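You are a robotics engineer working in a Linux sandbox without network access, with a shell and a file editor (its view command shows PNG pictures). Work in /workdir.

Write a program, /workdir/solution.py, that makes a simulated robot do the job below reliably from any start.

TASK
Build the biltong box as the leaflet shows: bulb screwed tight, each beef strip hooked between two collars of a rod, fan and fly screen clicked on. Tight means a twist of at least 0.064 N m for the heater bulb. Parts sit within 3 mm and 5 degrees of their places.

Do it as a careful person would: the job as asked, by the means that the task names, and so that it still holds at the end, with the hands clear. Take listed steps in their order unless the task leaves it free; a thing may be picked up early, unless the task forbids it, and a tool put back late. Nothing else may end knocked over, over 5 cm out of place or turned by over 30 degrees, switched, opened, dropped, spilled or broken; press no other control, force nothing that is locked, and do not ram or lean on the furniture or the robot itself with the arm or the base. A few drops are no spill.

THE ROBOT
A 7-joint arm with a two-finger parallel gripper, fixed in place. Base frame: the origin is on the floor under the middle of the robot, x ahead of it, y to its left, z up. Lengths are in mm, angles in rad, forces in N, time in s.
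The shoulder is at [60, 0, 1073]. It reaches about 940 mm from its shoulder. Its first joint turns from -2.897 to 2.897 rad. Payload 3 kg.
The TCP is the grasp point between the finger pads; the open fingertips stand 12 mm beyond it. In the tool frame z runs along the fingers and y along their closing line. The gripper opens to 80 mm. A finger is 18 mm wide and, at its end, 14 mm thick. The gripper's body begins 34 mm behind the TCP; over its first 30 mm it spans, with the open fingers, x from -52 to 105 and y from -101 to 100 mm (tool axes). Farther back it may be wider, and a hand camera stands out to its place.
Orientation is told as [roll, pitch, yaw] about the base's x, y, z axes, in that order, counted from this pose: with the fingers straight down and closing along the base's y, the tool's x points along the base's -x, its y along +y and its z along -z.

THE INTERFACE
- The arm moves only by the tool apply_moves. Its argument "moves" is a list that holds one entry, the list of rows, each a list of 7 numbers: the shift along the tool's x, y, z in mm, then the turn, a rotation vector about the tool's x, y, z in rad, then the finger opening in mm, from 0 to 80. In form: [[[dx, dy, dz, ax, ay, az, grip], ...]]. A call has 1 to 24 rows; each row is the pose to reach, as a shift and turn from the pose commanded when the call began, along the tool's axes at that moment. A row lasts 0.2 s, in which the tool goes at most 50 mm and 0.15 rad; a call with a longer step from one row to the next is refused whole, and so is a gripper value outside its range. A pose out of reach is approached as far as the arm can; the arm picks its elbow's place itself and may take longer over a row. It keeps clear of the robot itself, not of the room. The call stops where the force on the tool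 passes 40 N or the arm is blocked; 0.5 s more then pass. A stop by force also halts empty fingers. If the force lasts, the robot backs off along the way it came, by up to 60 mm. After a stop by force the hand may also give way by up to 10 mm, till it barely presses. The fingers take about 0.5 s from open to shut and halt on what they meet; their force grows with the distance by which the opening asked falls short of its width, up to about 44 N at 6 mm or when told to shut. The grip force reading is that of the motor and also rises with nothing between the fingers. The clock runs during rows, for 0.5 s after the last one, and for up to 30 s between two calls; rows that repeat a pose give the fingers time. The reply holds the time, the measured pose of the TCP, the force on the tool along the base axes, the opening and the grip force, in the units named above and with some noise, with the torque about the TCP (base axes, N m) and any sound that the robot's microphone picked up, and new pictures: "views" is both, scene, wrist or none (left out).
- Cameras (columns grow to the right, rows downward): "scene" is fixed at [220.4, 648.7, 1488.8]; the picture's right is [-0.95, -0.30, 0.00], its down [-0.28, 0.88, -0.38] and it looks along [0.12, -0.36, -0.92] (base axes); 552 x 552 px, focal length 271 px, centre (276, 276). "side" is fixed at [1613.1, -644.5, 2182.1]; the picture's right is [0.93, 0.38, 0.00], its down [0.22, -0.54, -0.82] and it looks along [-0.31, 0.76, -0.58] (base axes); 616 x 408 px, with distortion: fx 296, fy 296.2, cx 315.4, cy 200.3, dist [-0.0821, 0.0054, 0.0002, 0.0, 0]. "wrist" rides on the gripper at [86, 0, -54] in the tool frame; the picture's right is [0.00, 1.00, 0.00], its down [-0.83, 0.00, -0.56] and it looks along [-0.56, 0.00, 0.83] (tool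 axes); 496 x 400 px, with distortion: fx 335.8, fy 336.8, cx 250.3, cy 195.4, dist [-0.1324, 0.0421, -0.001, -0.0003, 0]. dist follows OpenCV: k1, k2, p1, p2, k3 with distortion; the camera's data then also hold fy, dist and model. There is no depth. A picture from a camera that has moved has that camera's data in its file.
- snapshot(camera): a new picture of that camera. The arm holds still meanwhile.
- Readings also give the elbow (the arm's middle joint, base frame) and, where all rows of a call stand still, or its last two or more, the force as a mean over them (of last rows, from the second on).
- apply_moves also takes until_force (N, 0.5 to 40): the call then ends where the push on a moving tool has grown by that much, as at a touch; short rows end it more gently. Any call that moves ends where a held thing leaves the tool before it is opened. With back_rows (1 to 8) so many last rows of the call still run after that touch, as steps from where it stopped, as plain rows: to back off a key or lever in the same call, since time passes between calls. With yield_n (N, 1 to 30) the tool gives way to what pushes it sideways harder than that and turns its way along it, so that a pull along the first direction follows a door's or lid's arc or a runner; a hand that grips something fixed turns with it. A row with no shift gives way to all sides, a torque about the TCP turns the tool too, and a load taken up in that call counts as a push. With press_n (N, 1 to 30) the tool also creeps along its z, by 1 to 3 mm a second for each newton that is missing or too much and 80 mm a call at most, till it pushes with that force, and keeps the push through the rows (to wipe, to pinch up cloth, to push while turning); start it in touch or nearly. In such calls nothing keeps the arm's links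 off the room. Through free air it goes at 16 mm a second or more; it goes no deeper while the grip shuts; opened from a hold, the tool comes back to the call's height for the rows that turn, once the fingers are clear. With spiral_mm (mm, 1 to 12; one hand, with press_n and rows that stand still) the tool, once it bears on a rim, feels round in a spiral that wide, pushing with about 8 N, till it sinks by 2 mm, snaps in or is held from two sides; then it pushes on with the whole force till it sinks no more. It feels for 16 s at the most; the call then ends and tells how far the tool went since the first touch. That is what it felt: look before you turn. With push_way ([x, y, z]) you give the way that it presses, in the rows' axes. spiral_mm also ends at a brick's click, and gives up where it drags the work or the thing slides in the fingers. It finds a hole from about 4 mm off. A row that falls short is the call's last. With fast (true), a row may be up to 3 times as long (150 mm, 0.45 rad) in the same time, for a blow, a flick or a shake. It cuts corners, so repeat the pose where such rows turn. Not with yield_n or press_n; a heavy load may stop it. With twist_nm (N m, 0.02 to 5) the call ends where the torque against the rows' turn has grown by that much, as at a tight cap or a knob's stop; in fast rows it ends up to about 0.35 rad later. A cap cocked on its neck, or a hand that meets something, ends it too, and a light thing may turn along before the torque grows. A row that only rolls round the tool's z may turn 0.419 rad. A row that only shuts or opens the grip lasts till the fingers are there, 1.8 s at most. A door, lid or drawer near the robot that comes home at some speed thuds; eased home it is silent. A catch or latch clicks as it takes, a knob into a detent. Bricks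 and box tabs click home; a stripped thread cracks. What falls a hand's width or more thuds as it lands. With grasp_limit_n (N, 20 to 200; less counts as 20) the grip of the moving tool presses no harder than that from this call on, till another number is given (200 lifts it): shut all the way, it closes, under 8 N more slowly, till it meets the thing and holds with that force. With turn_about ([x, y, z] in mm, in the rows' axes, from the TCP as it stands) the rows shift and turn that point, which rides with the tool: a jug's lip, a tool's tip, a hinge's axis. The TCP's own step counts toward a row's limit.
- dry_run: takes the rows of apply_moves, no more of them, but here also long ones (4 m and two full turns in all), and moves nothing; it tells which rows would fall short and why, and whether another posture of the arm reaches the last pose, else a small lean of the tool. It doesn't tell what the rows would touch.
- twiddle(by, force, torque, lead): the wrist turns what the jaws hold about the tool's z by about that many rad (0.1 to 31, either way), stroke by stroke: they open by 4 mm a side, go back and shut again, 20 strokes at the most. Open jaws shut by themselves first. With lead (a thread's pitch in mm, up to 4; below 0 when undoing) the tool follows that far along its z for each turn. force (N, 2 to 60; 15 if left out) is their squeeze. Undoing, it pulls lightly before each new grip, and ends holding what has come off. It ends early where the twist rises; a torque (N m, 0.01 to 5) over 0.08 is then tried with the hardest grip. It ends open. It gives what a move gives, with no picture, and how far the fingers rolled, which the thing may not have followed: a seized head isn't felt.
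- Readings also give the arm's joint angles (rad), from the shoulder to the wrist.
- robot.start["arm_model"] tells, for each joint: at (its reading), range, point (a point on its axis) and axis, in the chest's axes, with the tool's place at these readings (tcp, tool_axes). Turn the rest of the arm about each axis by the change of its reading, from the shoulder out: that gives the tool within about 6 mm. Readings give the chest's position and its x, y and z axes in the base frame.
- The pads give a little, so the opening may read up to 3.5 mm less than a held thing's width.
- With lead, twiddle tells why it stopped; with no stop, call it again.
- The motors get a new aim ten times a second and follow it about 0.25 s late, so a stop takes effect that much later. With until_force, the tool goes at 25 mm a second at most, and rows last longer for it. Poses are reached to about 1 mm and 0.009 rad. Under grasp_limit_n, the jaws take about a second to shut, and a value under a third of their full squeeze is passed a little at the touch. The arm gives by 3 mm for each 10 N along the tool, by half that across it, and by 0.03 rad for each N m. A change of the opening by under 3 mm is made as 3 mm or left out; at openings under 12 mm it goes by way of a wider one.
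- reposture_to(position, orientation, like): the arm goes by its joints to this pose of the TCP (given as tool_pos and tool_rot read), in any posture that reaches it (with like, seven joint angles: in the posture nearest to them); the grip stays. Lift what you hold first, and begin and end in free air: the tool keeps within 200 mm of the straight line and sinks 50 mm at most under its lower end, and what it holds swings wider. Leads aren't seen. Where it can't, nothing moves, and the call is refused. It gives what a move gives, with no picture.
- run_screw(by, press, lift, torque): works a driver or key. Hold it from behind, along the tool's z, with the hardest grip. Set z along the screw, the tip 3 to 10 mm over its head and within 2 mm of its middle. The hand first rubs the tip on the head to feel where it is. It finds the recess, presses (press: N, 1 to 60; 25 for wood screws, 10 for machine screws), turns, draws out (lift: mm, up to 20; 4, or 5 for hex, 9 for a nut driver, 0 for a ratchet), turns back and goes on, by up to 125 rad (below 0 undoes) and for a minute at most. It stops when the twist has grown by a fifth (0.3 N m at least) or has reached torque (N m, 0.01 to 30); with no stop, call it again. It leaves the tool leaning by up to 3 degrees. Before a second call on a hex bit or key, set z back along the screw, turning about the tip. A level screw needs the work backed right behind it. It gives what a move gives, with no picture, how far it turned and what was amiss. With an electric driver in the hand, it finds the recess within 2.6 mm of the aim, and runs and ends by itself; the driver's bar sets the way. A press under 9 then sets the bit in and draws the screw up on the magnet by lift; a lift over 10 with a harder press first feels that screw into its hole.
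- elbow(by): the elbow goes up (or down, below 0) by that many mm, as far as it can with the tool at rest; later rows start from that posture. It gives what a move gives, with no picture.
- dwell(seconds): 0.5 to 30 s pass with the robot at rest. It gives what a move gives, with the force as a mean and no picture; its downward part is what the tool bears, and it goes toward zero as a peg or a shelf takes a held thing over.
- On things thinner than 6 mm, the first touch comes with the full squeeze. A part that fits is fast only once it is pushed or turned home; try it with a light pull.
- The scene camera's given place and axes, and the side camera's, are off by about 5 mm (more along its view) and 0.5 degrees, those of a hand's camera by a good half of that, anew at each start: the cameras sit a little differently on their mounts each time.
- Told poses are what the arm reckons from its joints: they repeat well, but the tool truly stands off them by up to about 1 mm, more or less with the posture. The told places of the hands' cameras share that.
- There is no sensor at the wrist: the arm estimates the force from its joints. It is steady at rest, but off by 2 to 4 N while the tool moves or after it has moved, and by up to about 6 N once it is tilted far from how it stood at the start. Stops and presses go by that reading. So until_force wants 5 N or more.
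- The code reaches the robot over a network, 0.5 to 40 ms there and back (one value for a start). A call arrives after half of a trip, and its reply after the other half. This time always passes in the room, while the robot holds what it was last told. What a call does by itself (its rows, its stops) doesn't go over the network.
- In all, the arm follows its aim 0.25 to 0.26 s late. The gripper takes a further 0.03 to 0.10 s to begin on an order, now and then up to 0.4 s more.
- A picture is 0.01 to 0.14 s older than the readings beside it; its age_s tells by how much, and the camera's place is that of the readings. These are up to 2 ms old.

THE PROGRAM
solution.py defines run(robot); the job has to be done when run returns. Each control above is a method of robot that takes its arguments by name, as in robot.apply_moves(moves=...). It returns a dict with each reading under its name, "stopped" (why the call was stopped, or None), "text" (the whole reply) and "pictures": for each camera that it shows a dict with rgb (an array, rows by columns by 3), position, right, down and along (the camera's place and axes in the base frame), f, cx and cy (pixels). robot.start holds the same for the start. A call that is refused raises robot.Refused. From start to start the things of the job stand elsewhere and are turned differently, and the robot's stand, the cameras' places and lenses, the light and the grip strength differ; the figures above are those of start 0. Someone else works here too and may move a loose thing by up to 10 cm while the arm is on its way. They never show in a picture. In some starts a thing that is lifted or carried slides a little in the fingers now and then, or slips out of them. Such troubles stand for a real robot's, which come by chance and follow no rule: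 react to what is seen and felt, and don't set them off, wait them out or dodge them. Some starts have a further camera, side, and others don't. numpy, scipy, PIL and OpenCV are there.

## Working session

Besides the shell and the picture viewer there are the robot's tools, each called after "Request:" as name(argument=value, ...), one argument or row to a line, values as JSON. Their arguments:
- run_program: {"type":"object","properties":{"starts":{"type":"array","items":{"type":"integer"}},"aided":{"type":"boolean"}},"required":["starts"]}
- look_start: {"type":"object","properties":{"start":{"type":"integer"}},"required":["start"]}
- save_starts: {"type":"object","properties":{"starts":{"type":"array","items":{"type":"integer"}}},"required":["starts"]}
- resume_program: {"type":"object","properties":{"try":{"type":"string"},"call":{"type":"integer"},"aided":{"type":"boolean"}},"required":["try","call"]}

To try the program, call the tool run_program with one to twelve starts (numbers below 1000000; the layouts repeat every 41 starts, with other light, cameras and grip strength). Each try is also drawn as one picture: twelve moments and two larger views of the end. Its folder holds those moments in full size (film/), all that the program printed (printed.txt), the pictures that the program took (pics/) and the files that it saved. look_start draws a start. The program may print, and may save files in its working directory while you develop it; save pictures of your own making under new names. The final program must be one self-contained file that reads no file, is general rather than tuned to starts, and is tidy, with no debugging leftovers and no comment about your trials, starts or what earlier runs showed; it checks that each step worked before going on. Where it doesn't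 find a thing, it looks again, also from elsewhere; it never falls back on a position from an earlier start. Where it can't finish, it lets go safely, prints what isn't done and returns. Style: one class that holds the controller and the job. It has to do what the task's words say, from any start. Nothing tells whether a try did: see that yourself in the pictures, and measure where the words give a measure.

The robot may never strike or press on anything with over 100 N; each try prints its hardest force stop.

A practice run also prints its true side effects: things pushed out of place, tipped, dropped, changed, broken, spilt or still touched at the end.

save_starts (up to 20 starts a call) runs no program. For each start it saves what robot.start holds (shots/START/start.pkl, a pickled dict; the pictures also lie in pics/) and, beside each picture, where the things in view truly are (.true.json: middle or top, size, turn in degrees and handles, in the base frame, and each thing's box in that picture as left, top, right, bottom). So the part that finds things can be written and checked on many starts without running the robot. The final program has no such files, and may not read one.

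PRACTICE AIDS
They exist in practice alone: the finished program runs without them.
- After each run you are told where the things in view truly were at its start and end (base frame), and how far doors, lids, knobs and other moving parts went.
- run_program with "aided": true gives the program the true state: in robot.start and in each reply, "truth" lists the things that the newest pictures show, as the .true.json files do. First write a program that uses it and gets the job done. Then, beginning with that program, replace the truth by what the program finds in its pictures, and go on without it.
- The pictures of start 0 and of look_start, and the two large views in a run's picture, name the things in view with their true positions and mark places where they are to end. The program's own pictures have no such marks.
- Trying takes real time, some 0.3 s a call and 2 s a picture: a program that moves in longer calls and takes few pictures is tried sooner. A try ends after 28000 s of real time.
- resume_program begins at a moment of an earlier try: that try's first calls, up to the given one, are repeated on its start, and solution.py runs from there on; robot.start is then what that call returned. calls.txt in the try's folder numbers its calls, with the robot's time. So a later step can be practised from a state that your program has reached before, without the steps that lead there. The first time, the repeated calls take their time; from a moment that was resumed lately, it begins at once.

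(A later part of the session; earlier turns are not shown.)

View /workdir/runs/068_start25/film.png

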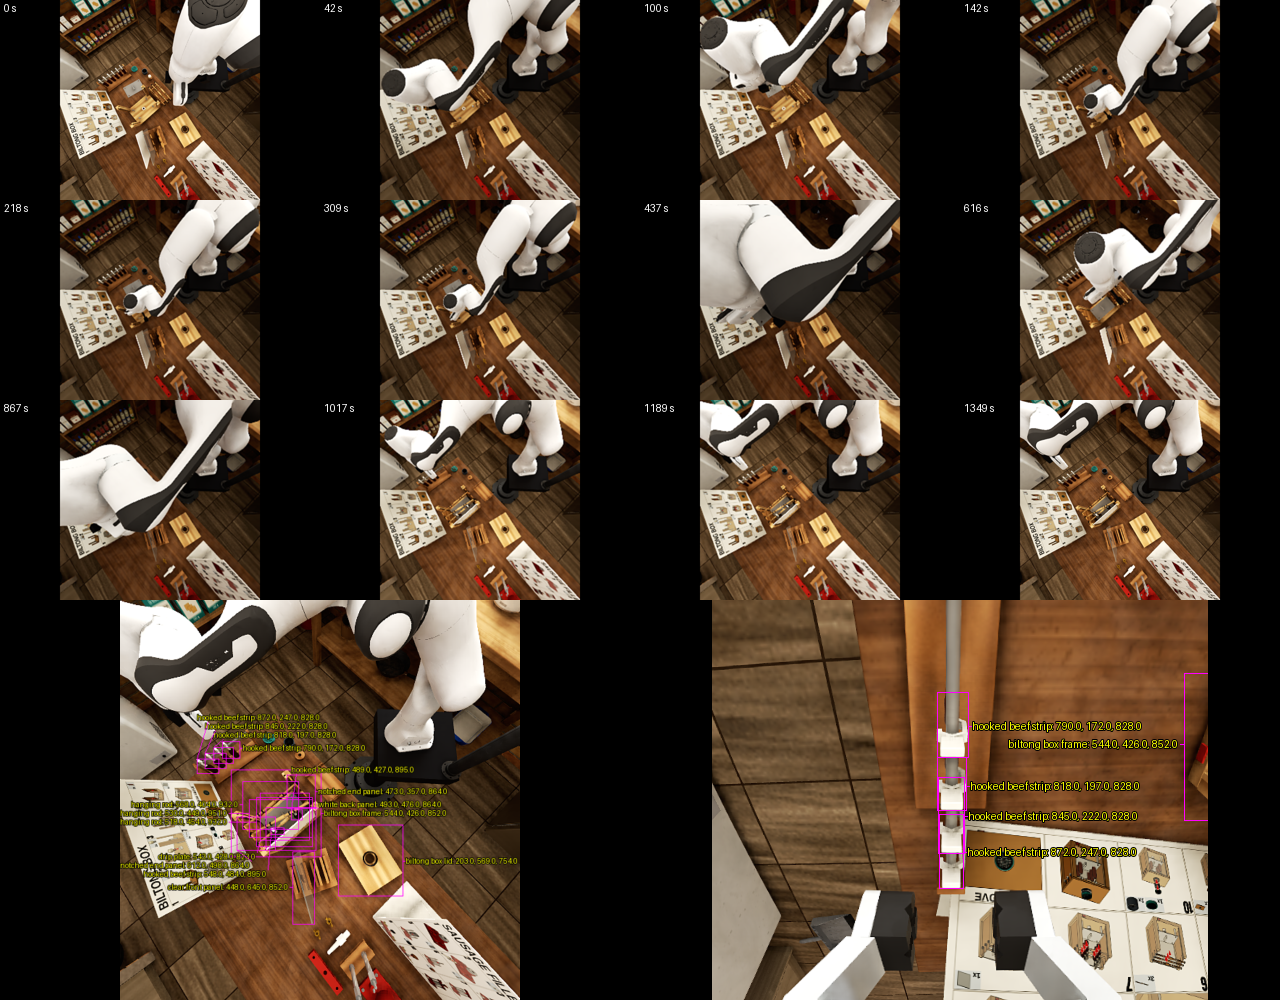

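```bash
cd /workdir; md5sum solution.py final_v1.py final.py; ls runs | tail -20; ls runs/068_start25; cat runs/068_start25/printed.txt; ls runs/068_start25/pics | wc -l; wc -l solution.py
```

```text
47beed02b4e362b0a3df4cdd3309cf63  solution.py
47beed02b4e362b0a3df4cdd3309cf63  final_v1.py
47beed02b4e362b0a3df4cdd3309cf63  final.py
063_start84
063_start85
063_start86
063_start87
063_start88
064_start87
065_start86
066_start88
067_start88
068_start20
068_start21
068_start22
068_start23
068_start24
068_start25
068_start26
068_start27
068_start28
068_start29
068_start30
calls.txt
film
film.png
pics
printed.txt
solution.py
strip 3: the hook did not catch
strip 3: the hook did not catch
strip 3: the hook did not catch
strip 3: the hook did not catch
strip 3: the hook did not catch
Not done: strip 3, strip 4, strip 5, strip 6, the front panel, the lid, the fan, clicking the fan home, the fly screen, clicking the fly screen home
184
2081 solution.py
```

```bash
cd /workdir; ls runs/068_start25/pics | grep -v json | tr '\n' ' '; echo; sed -n 285,480p runs/068_start25/calls.txt | cut -c1-200
```

```text
000_scene.png 000_wrist.png 003_wrist.png 007_wrist.png 010_wrist.png 014_wrist.png 018_wrist.png 023_wrist.png 026_wrist.png 030_wrist.png 035_wrist.png 039_wrist.png 042_wrist.png 046_wrist.png 049_wrist.png 053_wrist.png 058_wrist.png 068_wrist.png 074_wrist.png 079_wrist.png 086_wrist.png 091_wrist.png 176_wrist.png 179_wrist.png 185_wrist.png 193_wrist.png 199_wrist.png 211_wrist.png 214_wrist.png 222_wrist.png 225_wrist.png 229_wrist.png 232_wrist.png 243_wrist.png 246_wrist.png 257_wrist.png 268_wrist.png 271_wrist.png 274_wrist.png 286_wrist.png 300_wrist.png 303_wrist.png 306_wrist.png 316_wrist.png 327_wrist.png 331_wrist.png 340_wrist.png 344_wrist.png 353_wrist.png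 357_wrist.png 365_wrist.png 369_wrist.png 379_wrist.png 383_wrist.png 391_wrist.png 394_wrist.png 404_wrist.png 409_wrist.png 413_wrist.png 426_wrist.png 430_wrist.png 440_wrist.png 446_wrist.png 450_wrist.png 464_wrist.png 467_wrist.png 477_wrist.png 483_wrist.png 487_wrist.png 501_wrist.png 504_wrist.png 519_wrist.png 531_wrist.png 535_wrist.png 548_wrist.png 551_wrist.png 567_wrist.png 578_wrist.png 582_wrist.png 596_wrist.png 599_wrist.png 614_wrist.png 626_wrist.png 630_wrist.png 643_wrist.png 646_wrist.png 662_wrist.png 673_wrist.png 677_wrist.png 690_wrist.png 693_wrist.png 709_wrist.png 
285 667.5 s apply_moves
286 669.9 s apply_moves
287 670.8 s apply_moves
288 670.8 s snapshot
289 672.3 s apply_moves
290 678.0 s apply_moves
291 679.2 s apply_moves
292 701.0 s apply_moves
293 702.3 s apply_moves
294 706.6 s apply_moves
295 707.5 s apply_moves
296 707.6 s snapshot
297 709.2 s apply_moves
298 710.0 s apply_moves
299 710.9 s apply_moves
300 711.0 s snapshot
301 712.6 s apply_moves
302 717.4 s apply_moves
303 722.1 s apply_moves
304 725.5 s apply_moves
305 727.1 s apply_moves
306 728.4 s apply_moves
307 729.4 s apply_moves
308 730.3 s apply_moves
309 730.4 s snapshot
310 734.0 s apply_moves
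311 736.3 s apply_moves
312 737.2 s apply_moves
313 737.3 s snapshot
314 738.8 s apply_moves
315 744.5 s apply_moves
316 745.6 s apply_moves
317 757.8 s apply_moves
318 762.0 s apply_moves
319 762.9 s apply_moves
320 763.0 s snapshot
321 764.5 s apply_moves
322 765.3 s apply_moves
323 766.2 s apply_moves
324 766.2 s snapshot
325 767.9 s apply_moves
326 772.7 s apply_moves
327 777.4 s apply_moves
328 780.8 s apply_moves
329 781.9 s apply_moves
330 783.2 s apply_moves
331 784.2 s apply_moves
332 785.1 s apply_moves
333 785.2 s snapshot
334 789.8 s apply_moves
335 792.1 s apply_moves
336 793.1 s apply_moves
337 793.1 s snapshot
338 794.7 s apply_moves
339 800.7 s apply_moves
340 801.4 s apply_moves
341 802.6 s apply_moves
342 804.1 s apply_moves
343 808.7 s apply_moves
344 809.7 s apply_moves
345 809.7 s snapshot
346 811.3 s apply_moves
347 812.3 s apply_moves
348 812.3 s snapshot
349 814.0 s apply_moves
350 818.8 s apply_moves
351 823.5 s apply_moves
352 826.9 s apply_moves
353 828.0 s apply_moves
354 829.1 s apply_moves
355 830.1 s apply_moves
356 831.0 s apply_moves
357 831.1 s snapshot
358 834.4 s apply_moves
359 835.9 s reposture_to
360 837.4 s apply_moves
361 838.3 s apply_moves
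362 838.4 s snapshot
363 841.0 s apply_moves
364 842.4 s apply_moves
365 843.3 s apply_moves
366 843.4 s snapshot
367 844.3 s apply_moves
368 845.6 s apply_moves
369 848.5 s apply_moves
370 850.1 s apply_moves
371 851.2 s apply_moves
372 852.5 s apply_moves
373 854.1 s apply_moves
374 858.8 s apply_moves
375 861.2 s apply_moves
376 863.0 s reposture_to
377 863.7 s apply_moves
378 864.7 s apply_moves
379 864.7 s snapshot
380 865.9 s apply_moves
381 866.9 s apply_moves
382 866.9 s snapshot
383 868.6 s apply_moves
384 873.3 s apply_moves
385 874.8 s apply_moves
386 876.2 s apply_moves
387 878.7 s apply_moves
388 879.9 s apply_moves
389 881.0 s apply_moves
390 881.9 s apply_moves
391 882.9 s apply_moves
392 882.9 s snapshot
393 887.7 s apply_moves
394 890.8 s apply_moves
395 892.7 s reposture_to
396 893.4 s apply_moves
397 894.4 s apply_moves
398 894.4 s snapshot
399 897.1 s apply_moves
400 898.4 s apply_moves
401 899.4 s apply_moves
402 899.4 s snapshot
403 900.4 s apply_moves
404 903.4 s apply_moves
405 906.3 s apply_moves
406 907.6 s apply_moves
407 908.8 s apply_moves
408 910.2 s apply_moves
409 911.8 s apply_moves
410 916.5 s apply_moves
411 918.9 s apply_moves
412 920.8 s reposture_to
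413 921.5 s apply_moves
414 922.4 s apply_moves
415 922.5 s snapshot
416 924.4 s apply_moves
417 925.3 s apply_moves
418 925.3 s snapshot
419 927.1 s apply_moves
420 931.6 s apply_moves
421 933.1 s apply_moves
422 934.7 s apply_moves
423 937.2 s apply_moves
424 938.1 s apply_moves
425 939.4 s apply_moves
426 940.4 s apply_moves
427 941.3 s apply_moves
428 941.4 s snapshot
429 946.1 s apply_moves
430 949.3 s apply_moves
431 950.9 s reposture_to
432 951.6 s apply_moves
433 952.6 s apply_moves
434 952.6 s snapshot
435 955.4 s apply_moves
436 956.7 s apply_moves
437 957.6 s apply_moves
438 957.7 s snapshot
439 958.5 s apply_moves
440 961.5 s apply_moves
441 964.4 s apply_moves
442 966.2 s apply_moves
443 967.3 s apply_moves
444 968.6 s apply_moves
445 970.2 s apply_moves
446 974.9 s apply_moves
447 977.3 s apply_moves
448 979.1 s reposture_to
449 979.9 s apply_moves
450 980.8 s apply_moves
451 980.9 s snapshot
452 982.1 s apply_moves
453 983.0 s apply_moves
454 983.1 s snapshot
455 984.7 s apply_moves
456 989.2 s apply_moves
457 990.8 s apply_moves
458 992.2 s apply_moves
459 994.0 s apply_moves
460 995.1 s apply_moves
461 996.4 s apply_moves
462 998.0 s apply_moves
463 1003.5 s apply_moves
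464 1008.2 s apply_moves
465 1010.0 s apply_moves
466 1011.5 s reposture_to
467 1014.4 s apply_moves
468 1015.4 s apply_moves
469 1015.4 s snapshot
470 1017.1 s apply_moves
471 1017.8 s apply_moves
472 1019.4 s apply_moves
473 1020.7 s apply_moves
474 1023.3 s apply_moves
475 1024.4 s apply_moves
476 1025.8 s apply_moves
477 1029.2 s apply_moves
478 1032.2 s apply_moves
479 1033.1 s apply_moves
480 1033.2 s snapshot
```

```bash
cd /workdir; ls -la src; grep -n "def " solution.py
```

```text
total 144
drwxr-xr-x  2 agent agent  4096 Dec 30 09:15 .
drwxr-xr-x 19 agent agent  4096 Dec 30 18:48 ..
-rw-r--r--  1 agent agent  1337 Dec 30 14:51 00_head.py
-rw-r--r--  1 agent agent  4909 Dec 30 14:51 10_geom.py
-rw-r--r--  1 agent agent 14100 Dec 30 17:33 20_models.py
-rw-r--r--  1 agent agent 11417 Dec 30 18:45 30_arm.py
-rw-r--r--  1 agent agent 13830 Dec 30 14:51 40_eye.py
-rw-r--r--  1 agent agent  9020 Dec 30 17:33 45_room.py
-rw-r--r--  1 agent agent 16575 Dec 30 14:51 50_find.py
-rw-r--r--  1 agent agent 11380 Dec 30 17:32 60_hand.py
-rw-r--r--  1 agent agent  9883 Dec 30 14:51 65_fallen.py
-rw-r--r--  1 agent agent 19009 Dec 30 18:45 70_job.py
-rw-r--r--  1 agent agent    87 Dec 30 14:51 90_tmp.py
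37:def unit(v):
41:def wrap(angle, period=2 * np.pi):
45:def pose(at=(0, 0, 0), turn=(0, 0, 0)):
53:def shift(x=0.0, y=0.0, z=0.0):
57:def spin(axis, angle, about=(0, 0, 0)):
62:def hand(at, yaw=0.0):
67:def inverse(p):
71:def carry(p, points):
76:def rotvec(p):
80:def yaw_of(p):
84:def apart(a, b):
89:def between(a, b, share):
94:def best_of(fits):
99:def edge(a, b, out, face, sign=0, rim=False, step=5.0, radius=0.0):
111:def block(low, high, sign=0, step=5.0):
121:def ring(centre, radius, sign=0, hole=False, rim=False, face=Z, step=2.5):
130:def barrel(a, b, radius, sign=0, step=3.0):
136:def cylinder(a, b, radius, sign=0):
143:def moved(p, samples):
148:def mirrored(*edges, axes=(0, 1)):
156:def plan_view(samples):
165:def model(*edges, colour=BRIGHT, period=np.pi, solids=()):
172:def only(samples, test):
177:def top_face(low, high, sign=1, step=5.0):
183:def frame_model():
199:def bulb_model():
205:def plate_model():
211:def rod_model():
212:    def part(start, end, radius, sign):
219:def lid_model():
224:def hook_model():
237:def is_beef(rgb):
241:def strip_model():
249:def stand_model():
258:def panel_model(kind):
269:def rack_model(panels):
286:def rack_bulk(panels):
325:def skin(low, high, step=14.0):
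355:def steps_round(*rings):
369:def either_way(seat):
374:def round_grasps(height, most_lean=24):
380:def panel_grasps(kind):
390:def strip_grasps(height, leans, sides, offsets):
434:    def __init__(self, robot):
461:    def tool(self):
466:    def force(self):
469:    def azimuth(self, point):
472:    def stretch(self, tools):
480:    def twist(self, tool):
487:    def links(self, joints):
496:    def joints_for(self, tool, joints=None):
512:    def reaches(self, *tools):
516:    def line(self, start, end, step=45.0, turn=0.13):
521:    def resync(self):
525:    def track(self, aim):
536:    def move(self, *tools, step=45.0, **options):
566:    def go(self, *tools, **options):
571:    def feel(self, tool, force=10.0, step=10.0):
575:    def jaws(self, opening, **options):
581:    def arc(self, start, end):
598:    def within_reach(self, tool):
608:    def raised(self, tool):
615:    def reposture(self, tool, joints):
623:    def right_elbow(self, slack):
634:    def travel(self, tool):
651:    def picture(self):
661:    def measure_load(self, view):
665:        def match(held, free, reach):
676:    def view_of(self, shot, opening):
690:    def blind(self, view, corners):
695:    def eye(self, view, fix=None):
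700:    def project(self, view, points, fix=None, everywhere=False):
714:    def sample(self, image, pixels, mode=cv2.INTER_LINEAR):
720:    def viewpoint(self, target, distance, heading, slope):
739:    def look(self, target, distance, heading, slope=60 * DEG):
749:    def visible_edges(self, shape, where, view):
773:    def match_edges(self, shape, where, view, reach):
803:    def fit(self, shape, where, views, free=(30, 30, 0.5, 0, 0, 0.5), reach=6.0, calibrate=False, pivot=np.eye(4)):
814:        def posed(s):
817:        def misses(s, matches):
841:    def candidates(self, shape, views, centre, radius, cell):
880:    def gap(self, points, without=()):
894:    def clearance(self, tool, opening, without=()):
912:    def strain(self, tool, opening, without=(), rise=0.0):
924:    def cheapest(self, options, strain):
932:    def best_grasp(self, name, where, grasps, opening, without=()):
935:    def best_seat(self, name, seats, grasp, opening):
940:    def seated(self, name, seats, opening):
945:    def choose(self, name, where, grasps, opening, without=()):
952:    def footprint(self, name, *poses):
957:    def span(self, name, where):
963:    def beyond_things(self, point, *more):
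968:    def trespass(self, tool):
978:    def disturbed(self, name):
982:    def plan_shove(self, name, trouble, through=()):
995:        def cost(goal):
1012:    def drag(self, name, goal):
1020:    def shove(self, name, goal, part, where):
1038:    def polar(self, azimuth, radius, height=0.0):
1041:    def on_table(self, where):
1045:    def distance(self, where):
1048:    def refit(self, name, where, views, free=None, reach=8.0):
1058:    def spot(self, name, views, centre, radius, heights=(0,), free=None, leeway=0.0):
1072:    def find_frame(self):
1096:    def redness(self, where, views):
1106:    def face_front(self, views):
1119:    def overview(self, shift_by=0.0):
1127:    def note(self, name, found):
1142:    def survey(self):
1157:    def search(self, name):
1176:    def meat_in(self, view, hanging):
1184:    def red_lumps(self, views, middle, hanging):
1202:    def colours_along(self, poses, heights, views):
1207:    def whiteness(self, poses, views):
1212:    def colour_match(self, poses, views):
1218:    def fit_strip(self, centre, up, views):
1220:        def best(guesses):
1241:    def look_round(self, point, distance, turns):
1246:    def open_sides(self, point):
1248:        def sight(turn):
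1256:    def caught_hook(self, views, hanging):
1265:    def find_strip(self, index):
1290:    def confirm(self, name):
1300:    def locate(self, name, heading, back=60.0, height=330.0):
1309:    def locate_frame(self):
1313:    def locate_lid(self):
1318:    def hover(self, tool, height):
1321:    def heading(self, tool):
1324:    def holding_at(self, where):
1328:    def height_over(self, where):
1331:    def tips_over_table(self, tool, opening):
1334:    def grasp(self, name, where, grasp, wider=0.0):
1358:    def take(self, name, grasps):
1373:    def lift(self):
1376:    def bring(self, seats, opening, **view):
1387:    def come_over(self, where):
1395:    def stir(self, where, half, sway, along, depth=1.5):
1404:    def lower_into(self, seat, slack, half):
1416:    def slide_down(self, seat, depth):
1434:    def way_out_of_rack(self):
1442:        def panel(rise, lean, slide):
1457:    def hook_on(self, seat, slack):
1466:    def unhook(self, where):
1470:    def unload(self):
1482:    def release(self, opening):
1488:    def set_down(self, where):
1494:    def put_back(self):
1510:    def clear_hand(self):
1521:    def sits(self, name):
1537:    def built_in(self, name, low, high):
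1544:    def leaning_strain(self, tool, opening, without=(), steepest=-0.5):
1555:    def clear_of_bar(self, where, tool):
1567:    def picking_strain(self, where, tool, opening):
1577:    def strip_grasp(self, where, grasps, opening, then=lambda grasp: 0.0):
1585:    def meat_grasp(self, where, then):
1598:    def pick_strip(self, name, where, grasp, wider=0.0):
1619:    def draw_strip_out(self, where, trouble):
1645:    def crowding(self, where):
1652:    def rests_on_lid(self):
1658:    def best_rest(self, rests, grasp):
1665:    def best_peg(self, peg, grasp):
1669:    def rehang_strip(self, index):
1708:    def set_bulb(self):
1720:    def tighten_bulb(self):
1744:    def right_plate(self):
1760:    def slide_frame(self, trouble):
1770:    def clear_plate(self):
1775:    def frame_trouble(self, frame):
1785:    def set_frame_right(self):
1792:    def lay_plate(self):
1808:    def locate_panel(self, name, slot):
1828:    def panel_ways(self, kind, where, grasps):
1837:    def rack_trouble(self, panels, grasps, rack):
1845:    def clear_way_for_rack(self, trouble):
1858:    def ease_out(self, slot):
1872:    def take_panel(self, index):
1897:    def slide_in_panel(self, index):
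1912:    def stock_rack(self, panels):
1917:    def lay_rod(self, seat):
1945:    def hang_strip(self, index):
1976:    def put_on_lid(self):
1991:    def over_vent(self, height):
1996:    def set_on_vent(self, name):
2008:    def click_home(self, name):
2023:    def steps(self):
2025:        def panel(index, label):
2029:        def rod(index, seat):
2046:    def recover(self, name=None):
2053:    def persist(self, label, work, name, rooms):
2071:    def build(self):
2080:def run(robot):
```

```bash
cd /workdir; sed -n 1385,1545p solution.py; sed -n 1910,2081p solution.py
```

```text
        raise RuntimeError(f"there is no room to put the {self.load} in")

    def come_over(self, where):
        """Carries the load to a pose from above, the last of the way by feel."""
        tool = self.holding_at(where)
        self.travel(self.hover(tool, np.clip(self.raised(tool)[2, 3] - tool[2, 3], 0, 25)))
        if self.load in WATCHED:
            self.picture()
        self.feel(self.holding_at(where))

    def stir(self, where, half, sway, along, depth=1.5):
        """Stirs the load, which meets a rim at this pose and is twice half long, so that it drops in."""
        path = []
        for k in range(41):
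            one, other, lengthwise = sway * np.sin(2 * np.pi * k / np.array([8.0, 5.7, 13.3]))
            path.append(where @ pose((along * lengthwise, (one + other) / 2, 1 - (1 + depth) * k / 40),
                                     Z * (one - other) / half / 2))
        self.move(*map(self.holding_at, path + [where @ shift(z=-depth)]))

    def lower_into(self, seat, slack, half):
        """Lowers the load till it rests within slack of its seat, stirring it in where it meets a rim."""
        for attempt in range(4):
            if self.feel(self.holding_at(seat @ shift(z=-8)), 7, 3):
                break
            height = self.height_over(seat)
            if height < slack:
                return
            if attempt < 3:
                self.stir(seat @ shift(z=height), half, 2.0 + attempt, 1.6 + 0.7 * attempt)
        raise RuntimeError(f"the {self.load} did not go into its seat")

    def slide_down(self, seat, depth):
        """Feeds the held panel into grooves of this depth and lets it down to their bottom."""
        mouth = seat @ shift(z=depth)
        self.feel(self.holding_at(mouth @ shift(z=6)))
        for attempt in range(6):
            if self.feel(self.holding_at(mouth @ shift(z=-14)), 6, 2):
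                break
            height = self.height_over(mouth)
            self.stir(mouth @ shift(z=height), self.bulk[self.load][0][1][0], 2.2 + 0.4 * attempt, 0.7 + 0.5 * attempt)
        else:
            raise RuntimeError(f"the {self.load} panel did not enter its grooves")
        for _ in range(3):
            if self.feel(self.holding_at(seat @ shift(z=12)), 12):
                break
        touched = not self.feel(self.holding_at(seat @ shift(z=-8)), 8, 2)
        if not touched or self.height_over(seat) > 32:
            raise RuntimeError(f"the {self.load} panel did not come to the bottom of its grooves")

    def way_out_of_rack(self):
        """The poses that lift the held panel out of the rack.

        Where the reach needs it, the panel leans toward the robot or moves toward it in its own plane.
        """
        points = skin(*self.bulk[self.load][0], 30)
        inward = -np.sign(self.origin[:3, 0] @ (self.origin[:3, 3] - self.shoulder))

        def panel(rise, lean, slide):
            return self.origin @ spin(X, lean, 212 * Z) @ shift(x=inward * slide, z=rise)

        path, lean, slide = [self.holding_at(panel(33, 0.0, 0.0))], 0.0, 0.0
        for rise in range(50, 251, 20):
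            while self.stretch(self.holding_at(panel(rise, lean, slide))) > STRETCH and lean < 55 * DEG and slide < 250:
                leant, slid = panel(rise, lean + DEG, slide), panel(rise, lean, slide + 4)
                free = self.gap(np.vstack([carry(slid, points), carry(self.holding_at(slid), HAND)]), ("rack",)) > 8
                if free and self.stretch(self.holding_at(slid)) < self.stretch(self.holding_at(leant)):
                    slide += 4
                else:
                    lean += DEG
            path.append(self.holding_at(panel(rise, lean, slide)))
        return path

    def hook_on(self, seat, slack):
        """Hangs the held strip over a rod or the stand's bar, within slack of its seat."""
        for way in UNHOOK[::-1]:
            self.feel(self.holding_at(seat @ way), 7, 10 if way is UNHOOK[-1] else 4)
        touched = not self.feel(self.holding_at(seat @ shift(z=-7)), 6, 2)
        if not touched or self.height_over(seat) > slack:
            self.unhook(seat)
            raise RuntimeError("the hook did not catch")

    def unhook(self, where):
        for way in UNHOOK:
            self.feel(self.holding_at(where @ way), 8, 4)

    def unload(self):
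        """Notes that the load has left the fingers, and where it is likely to lie. Gives its name."""
        name, last, self.load = self.load, self.tool @ self.held, None
        middle = np.mean(self.bulk[name][0], axis=0)
        if self.goal is not None and apart(self.goal, last) < 30:
            self.place[name] = self.goal
        elif apart(self.origin, last) < 30:
            self.place[name] = pose(carry(self.origin, middle), Z * yaw_of(self.origin)) @ pose(-middle)
        else:
            self.place[name] = self.on_table(last)
        return name

    def release(self, opening):
        """Lets go and draws the fingers out."""
        self.unload()
        self.jaws(opening)
        self.go(self.within_reach(self.aim @ shift(z=-45)), step=15)

    def set_down(self, where):
        """Lets the load down at a pose till it rests there, and lets go."""
        self.come_over(shift(z=30) @ where)
        self.feel(self.holding_at(shift(z=-8) @ where), 7, 2)
        self.release(min(JAWS[self.load][0], self.reply["opening"] + 14))

    def put_back(self):
        """Returns the load to where it was taken from."""
        self.feel(self.raised(self.aim), 20)
        name, self.goal = self.load, None
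        if name == "hook":
            self.come_over(self.origin @ UNHOOK[-1])
            self.hook_on(self.origin, 6.0)
        elif HOLDERS.get(name) == "rack":
            way = self.way_out_of_rack()[:1:-1]
            self.travel(way[0])
            self.go(*way)
            self.slide_down(self.origin, 30)
        else:
            return self.set_down(self.origin)
        self.release(min(JAWS[name][0], self.reply["opening"] + 14))

    def clear_hand(self):
        """Puts down what the hand holds, at worst on whatever is below it, and rises."""
        if self.load:
            with contextlib.suppress(*self.mishaps):
                self.put_back()
        if self.load:
            with contextlib.suppress(*self.mishaps):
                self.feel(shift(z=TABLE - self.aim[2, 3]) @ self.aim, 7)
                self.release(JAWS[self.load][0])
        self.feel(self.raised(self.aim), 20)

    def sits(self, name):
        """Whether the thing that has just left the hand is seen at its goal."""
        if self.goal is None or self.place.get(name) is not self.goal:
            return False
        self.grip = 80.0
        self.go(self.hover(self.aim, 60))
        views, middle = [self.picture()], carry(self.goal, np.mean(self.bulk[name][0], axis=0))
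        for turn in (None, 0.0, 1.0):
            if turn is not None:
                views = self.look(middle, 300, self.azimuth(middle) + turn, 72 * DEG)
            found, share = self.fit(self.shapes[name], self.goal, views, (2, 2, 2, 0.02, 0.02, 0.03), 6)
            if share > SEATED[name] and np.linalg.norm(carry(found @ inverse(self.goal), middle) - middle) < 4.5:
                del self.place[name]
                return True
        return False

    def built_in(self, name, low, high):
        """Notes that a box in or on a thing is now filled."""
        self.shapes[name] = dict(self.shapes[name], solids=np.vstack([self.shapes[name]["solids"], [(low, high)]]))
        self.bulk[name] = self.bulk[name] + [(low, high)]

    # ------------------------------------------------------------------ picking up a fallen strip

    def leaning_strain(self, tool, opening, without=(), steepest=-0.5):
        """The strain of a pose in which the hand may lean far; it has to keep off the table and the joints' stops."""
        return self.sits(name)

    def stock_rack(self, panels):
        """Notes which panels stand in the rack."""
        self.shapes["rack"] = rack_model(panels)
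        self.bulk["rack"] = rack_bulk(panels)

    def lay_rod(self, seat):
        """Lays a rod in the notches of the end panels."""
        seats = either_way(seat)
        if "rod" not in self.place and self.spare_rods:
            self.place["rod"] = self.place["cradle"] @ self.spare_rods.pop(0)
        self.take("rod", GRASPS["rod"])
        handle = inverse(self.place["cradle"]) @ self.aim
        goal = self.plan_shove("cradle", lambda cradle: self.strain(cradle @ handle, 12, ("cradle",)) + sum(
            self.best_grasp("rod", cradle @ rod, GRASPS["rod"], 20)[0] for rod in self.spare_rods))[1]
        if goal is not None:
            self.drag("cradle", goal)
            self.origin = self.aim @ self.held
        self.lift()
        rolled = [self.held @ spin(X, roll * DEG, ROD_HEIGHT * Z) for roll in range(-36, 37, 3)]
        held = self.cheapest([(abs(held[1, 2]) / DEG * 0.5, held) for held in rolled],
                             lambda held: self.best_seat("rod", seats, inverse(held), 16)[0])[1]
        if held is None:
            notch = max((self.place["cradle"] @ shift(y=y) for y in (36, -36)), key=partial(apart, self.place["frame"]))
            self.origin = pose(notch[:3, 3], self.origin[:3, :3])
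            raise RuntimeError("the rod has to be taken anew where there is more room")
        self.origin, self.held = self.holding_at(self.origin) @ held, held
        seat = self.bring(seats, 16)
        self.come_over(seat @ shift(z=42))
        self.stir(seat @ shift(z=37.5), 99, 1.7, 1.0, 6.0)
        self.lower_into(seat, 7, 99)
        self.release(16)
        return self.sits("rod")

    def hang_strip(self, index):
        """Takes a strip off the stand and hooks it between two collars of a rod."""
        seats, free = [STRIP_SEATS[index]], (6, 3, 0.5, 0.05, 0.02, 0.05)
        others = [carry(peg, box) for peg in self.pegs[index + 1:] for box in BULK["hook"]]
        self.bulk["stand"] = BULK["stand"][:-1] + others
        self.grip = 80.0
        for again in (False, True):
            if again:
                self.search("stand")
            where = self.place["stand"] @ self.pegs[index]
            views = self.look(carry(where, 130 * Z), 200, yaw_of(where) - 60 * DEG, 50 * DEG)
            where, share = best_of(self.refit("hook", way, views, free) for way in either_way(where))
            if share >= ENOUGH["hook"]:
                break
        else:
            return self.rehang_strip(index)
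        self.place.pop("hook", None)
        grasps = self.seated("hook", seats, 20)
        grasp = self.choose("hook", where, grasps, 24)
        self.travel(self.within_reach(where @ grasp @ shift(z=-60)))
        where = self.refit("hook", where, views + [self.picture()], free)[0]
        self.go(self.within_reach(where @ grasp @ shift(z=-60)))
        if not self.grasp("hook", where, grasp):
            raise RuntimeError("the strip could not be picked up")
        self.unhook(self.origin)
        seat = self.bring(seats, 20)
        self.come_over(seat @ shift(y=15, z=ENTRIES["hook"]))
        self.hook_on(seat, 3.5)
        self.release(20)
        return self.sits("hook")

    def put_on_lid(self):
        """Sets the lid down over the posts."""
        self.locate_frame()
        seats = either_way(shift(z=216))
        self.take("lid", self.seated("lid", seats, 66))
        self.lift()
        seat = self.goal = self.place["frame"] @ self.best_seat("lid", seats, inverse(self.held), 66)[1]
        self.come_over(seat @ shift(z=14))
        self.lower_into(seat, 3.5, 100)
        self.release(72)
        if not self.sits("lid"):
            return False
        self.place["lid"], self.ceiling = seat, 300.0
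        return True

    def over_vent(self, height):
        """Looks at the lid and gives the pose at this height over its middle."""
        heading = self.azimuth(self.place["lid"][:3, 3])
        return pose(carry(self.locate("lid", heading, 25.0, 150.0), height * Z), Z * heading)

    def set_on_vent(self, name):
        """Sets the fan on the lid's ring, or the fly screen on the fan."""
        self.take(name, GRASPS[name])
        self.lift()
        self.snaps = 0
        seat = self.goal = self.over_vent(VENT_HEIGHTS[name])
        self.come_over(seat @ shift(z=16))
        self.stir(seat @ shift(z=9), 200, 1.7, 1.0, 2.5)
        self.lower_into(seat, 5, 200)
        self.release(72)
        return self.sits(name)

    def click_home(self, name):
        """Presses on the rim of the fan or the screen with both fingertips till it snaps in and bears a firm push."""
        self.grip = 80.0
        top = self.over_vent(VENT_HEIGHTS[name] + self.bulk[name][0][1][2])
        self.grip = JAWS[name][1] - 16
        self.travel(top @ hand(24 * Z))
        self.feel(top @ hand(6 * Z), 6, 2)
        while self.force[2] < (28 if self.snaps else 35) and self.aim[2, 3] > top[2, 3] - 14:
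            if not self.move(*[shift(z=-1.0) @ self.aim] * 3):
                break
        self.go(top @ hand(40 * Z), step=10)
        return self.snaps > 0

    # ------------------------------------------------------------------ the job

    def steps(self):
        """Each step's name, its work, the thing that it moves and the boxes that it fills in the frame or the lid."""
        def panel(index, label):
            kind, _, side = PANELS[index]
            return label, partial(self.slide_in_panel, index), kind, [("frame", carry(side, BULK[kind][0]))]

        def rod(index, seat):
            ends = [("frame", carry(way, ((101, -7, 11), (112, 7, 24)))) for way in either_way(seat)]
            return f"rod {index + 1}", partial(self.lay_rod, seat), "rod", ends

        return [("finding the parts", self.survey, None, []),
                ("the bulb", self.set_bulb, "bulb", []), ("tightening the bulb", self.tighten_bulb, None, []),
                ("the drip plate", self.lay_plate, "plate", [("frame", ((-83, -53, 24), (83, 53, 77)))]),
                ("bringing the frame within reach", self.set_frame_right, None, []),
                panel(0, "end panel 1"), panel(1, "end panel 2"), panel(2, "the back panel"),
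                *(rod(k, seat) for k, seat in enumerate(ROD_SEATS)),
                *((f"strip {k + 1}", partial(self.hang_strip, k), "hook", []) for k in range(len(STRIP_SEATS))),
                panel(3, "the front panel"), ("the lid", self.put_on_lid, "lid", []),
                ("the fan", partial(self.set_on_vent, "fan"), "fan", [("lid", ((-21, -21, 28), (21, 21, 50)))]),
                ("clicking the fan home", partial(self.click_home, "fan"), None, []),
                ("the fly screen", partial(self.set_on_vent, "screen"), "screen", []),
                ("clicking the fly screen home", partial(self.click_home, "screen"), None, [])]

    def recover(self, name=None):
        """Frees the hand and rises. True if the named thing is then seen in its place after all."""
        with contextlib.suppress(*self.mishaps):
            self.clear_hand()
            return name is not None and self.sits(name)
        return False

    def persist(self, label, work, name, rooms):
        """Tries a step till its check shows that it worked. False if it never does."""
        self.barred = []
        for _ in range(5):
            self.goal = None
            try:
                if self.disturbed("frame"):
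                    self.set_frame_right()
                done = work() is not False
            except self.mishaps as mishap:
                print(f"{label}: {mishap}")
                done = self.recover(name)
            if done:
                for whole, corners in rooms:
                    self.built_in(whole, *np.sort(corners, axis=0))
                return True
        return False

    def build(self):
        """Does the steps in their order and says which are left if one of them cannot be done."""
        steps = self.steps()
        while steps and self.persist(*steps[0]):
            steps.pop(0)
        self.recover()
        print("Not done: " + ", ".join(step[0] for step in steps) if steps else "The biltong box is built.")


def run(robot):
    BiltongBox(robot).build()
```

```bash
cd /workdir; cat > /tmp/sheet25.py <<'E'
import cv2,numpy as np,sys
d='runs/068_start25/pics/'
names=sys.argv[2:]
ims=[]
for n in names:
    im=cv2.imread(d+'%s_wrist.png'%n); cv2.putText(im,n,(5,20),0,0.7,(0,255,255),2); ims.append(im)
while len(ims)%4: ims.append(np.zeros_like(ims[0]))
cv2.imwrite(sys.argv[1],np.vstack([np.hstack(ims[i:i+4]) for i in range(0,len(ims),4)]))
E
python3 /tmp/sheet25.py /tmp/a25.png 340 365 379 383 391 394 413 426 430 440 464 467; grep -n snapshot runs/068_start25/calls.txt | wc -l; grep snapshot runs/068_start25/calls.txt | awk '{print $1}' | tr '\n' ' '
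```

```text
90
3 6 9 12 15 19 22 25 29 32 35 38 41 44 48 56 61 65 71 75 143 146 151 159 164 175 178 186 189 192 195 205 208 218 228 231 234 245 258 261 264 274 284 288 296 300 309 313 320 324 333 337 345 348 357 362 366 379 382 392 398 402 415 418 428 434 438 451 454 469 480 484 497 500 515 526 530 543 546 561 572 576 589 592 607 618 622 635 638 653 
```

```bash
cd /workdir; python3 /tmp/sheet25.py /tmp/a25.png 353 369 379 394 404 430 440 467 477 501 504 551
```

```text
(no output)
```

View /tmp/a25.png

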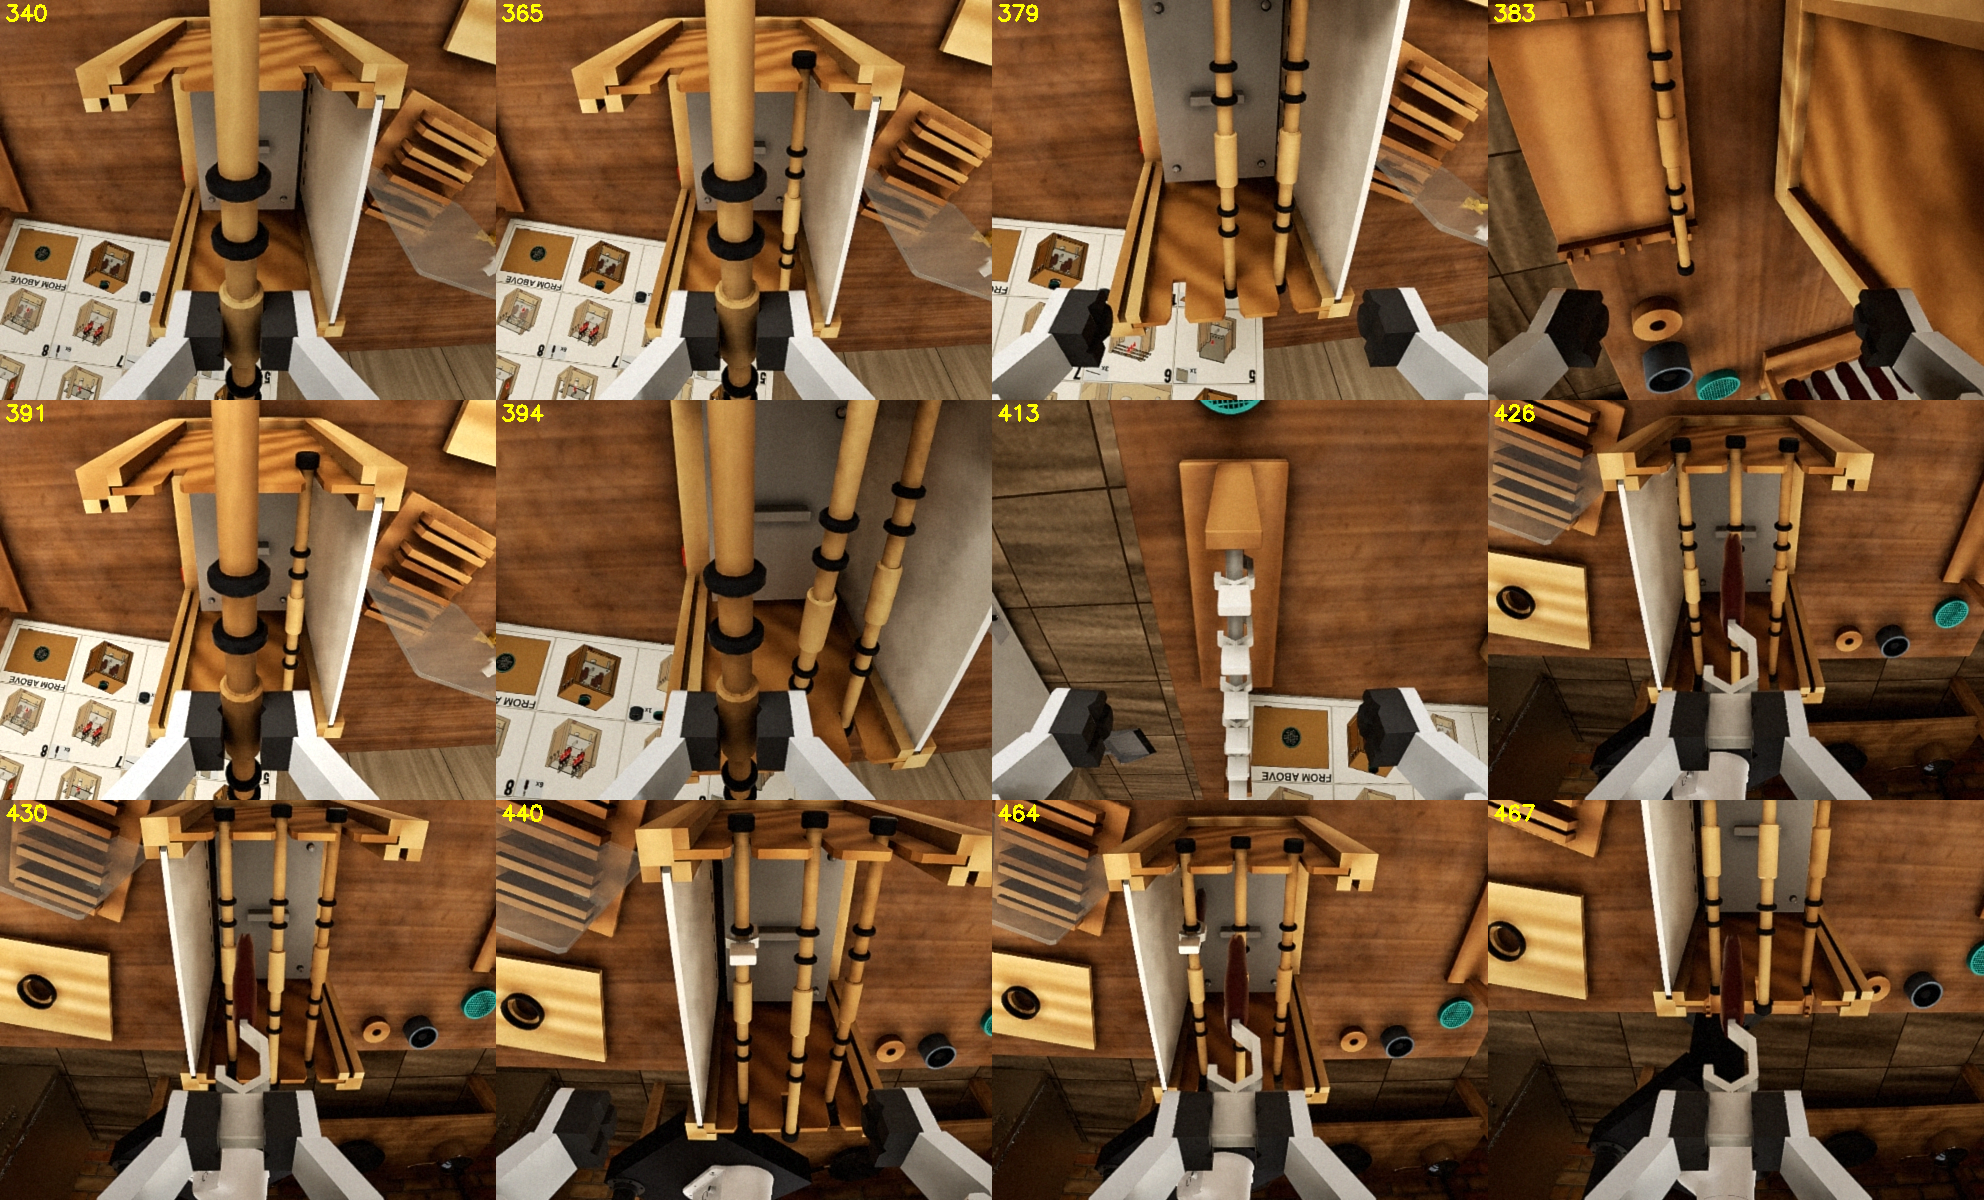

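```bash
cd /workdir; cat > /tmp/z.py <<'E'
import cv2,numpy as np,sys
d='runs/068_start25/pics/'
ims=[]
for n in sys.argv[2:]:
    im=cv2.imread(d+'%s_wrist.png'%n); im=cv2.resize(im,None,fx=1.35,fy=1.35,interpolation=cv2.INTER_CUBIC); cv2.putText(im,n,(5,20),0,0.7,(0,255,255),2); ims.append(im)
while len(ims)%3: ims.append(np.zeros_like(ims[0]))
cv2.imwrite(sys.argv[1],np.vstack([np.hstack(ims[i:i+3]) for i in range(0,len(ims),3)]))
E
python3 /tmp/z.py /tmp/b25.png 379 391 394 404 426 430; sed -n 318,362p runs/068_start25/calls.txt | head -0; ls runs/068_start25/film
```

```text
00_0s.png
01_42s.png
02_100s.png
03_142s.png
04_218s.png
05_309s.png
06_437s.png
07_616s.png
08_867s.png
09_1017s.png
10_1189s.png
11_1349s.png
```

View /tmp/b25.png

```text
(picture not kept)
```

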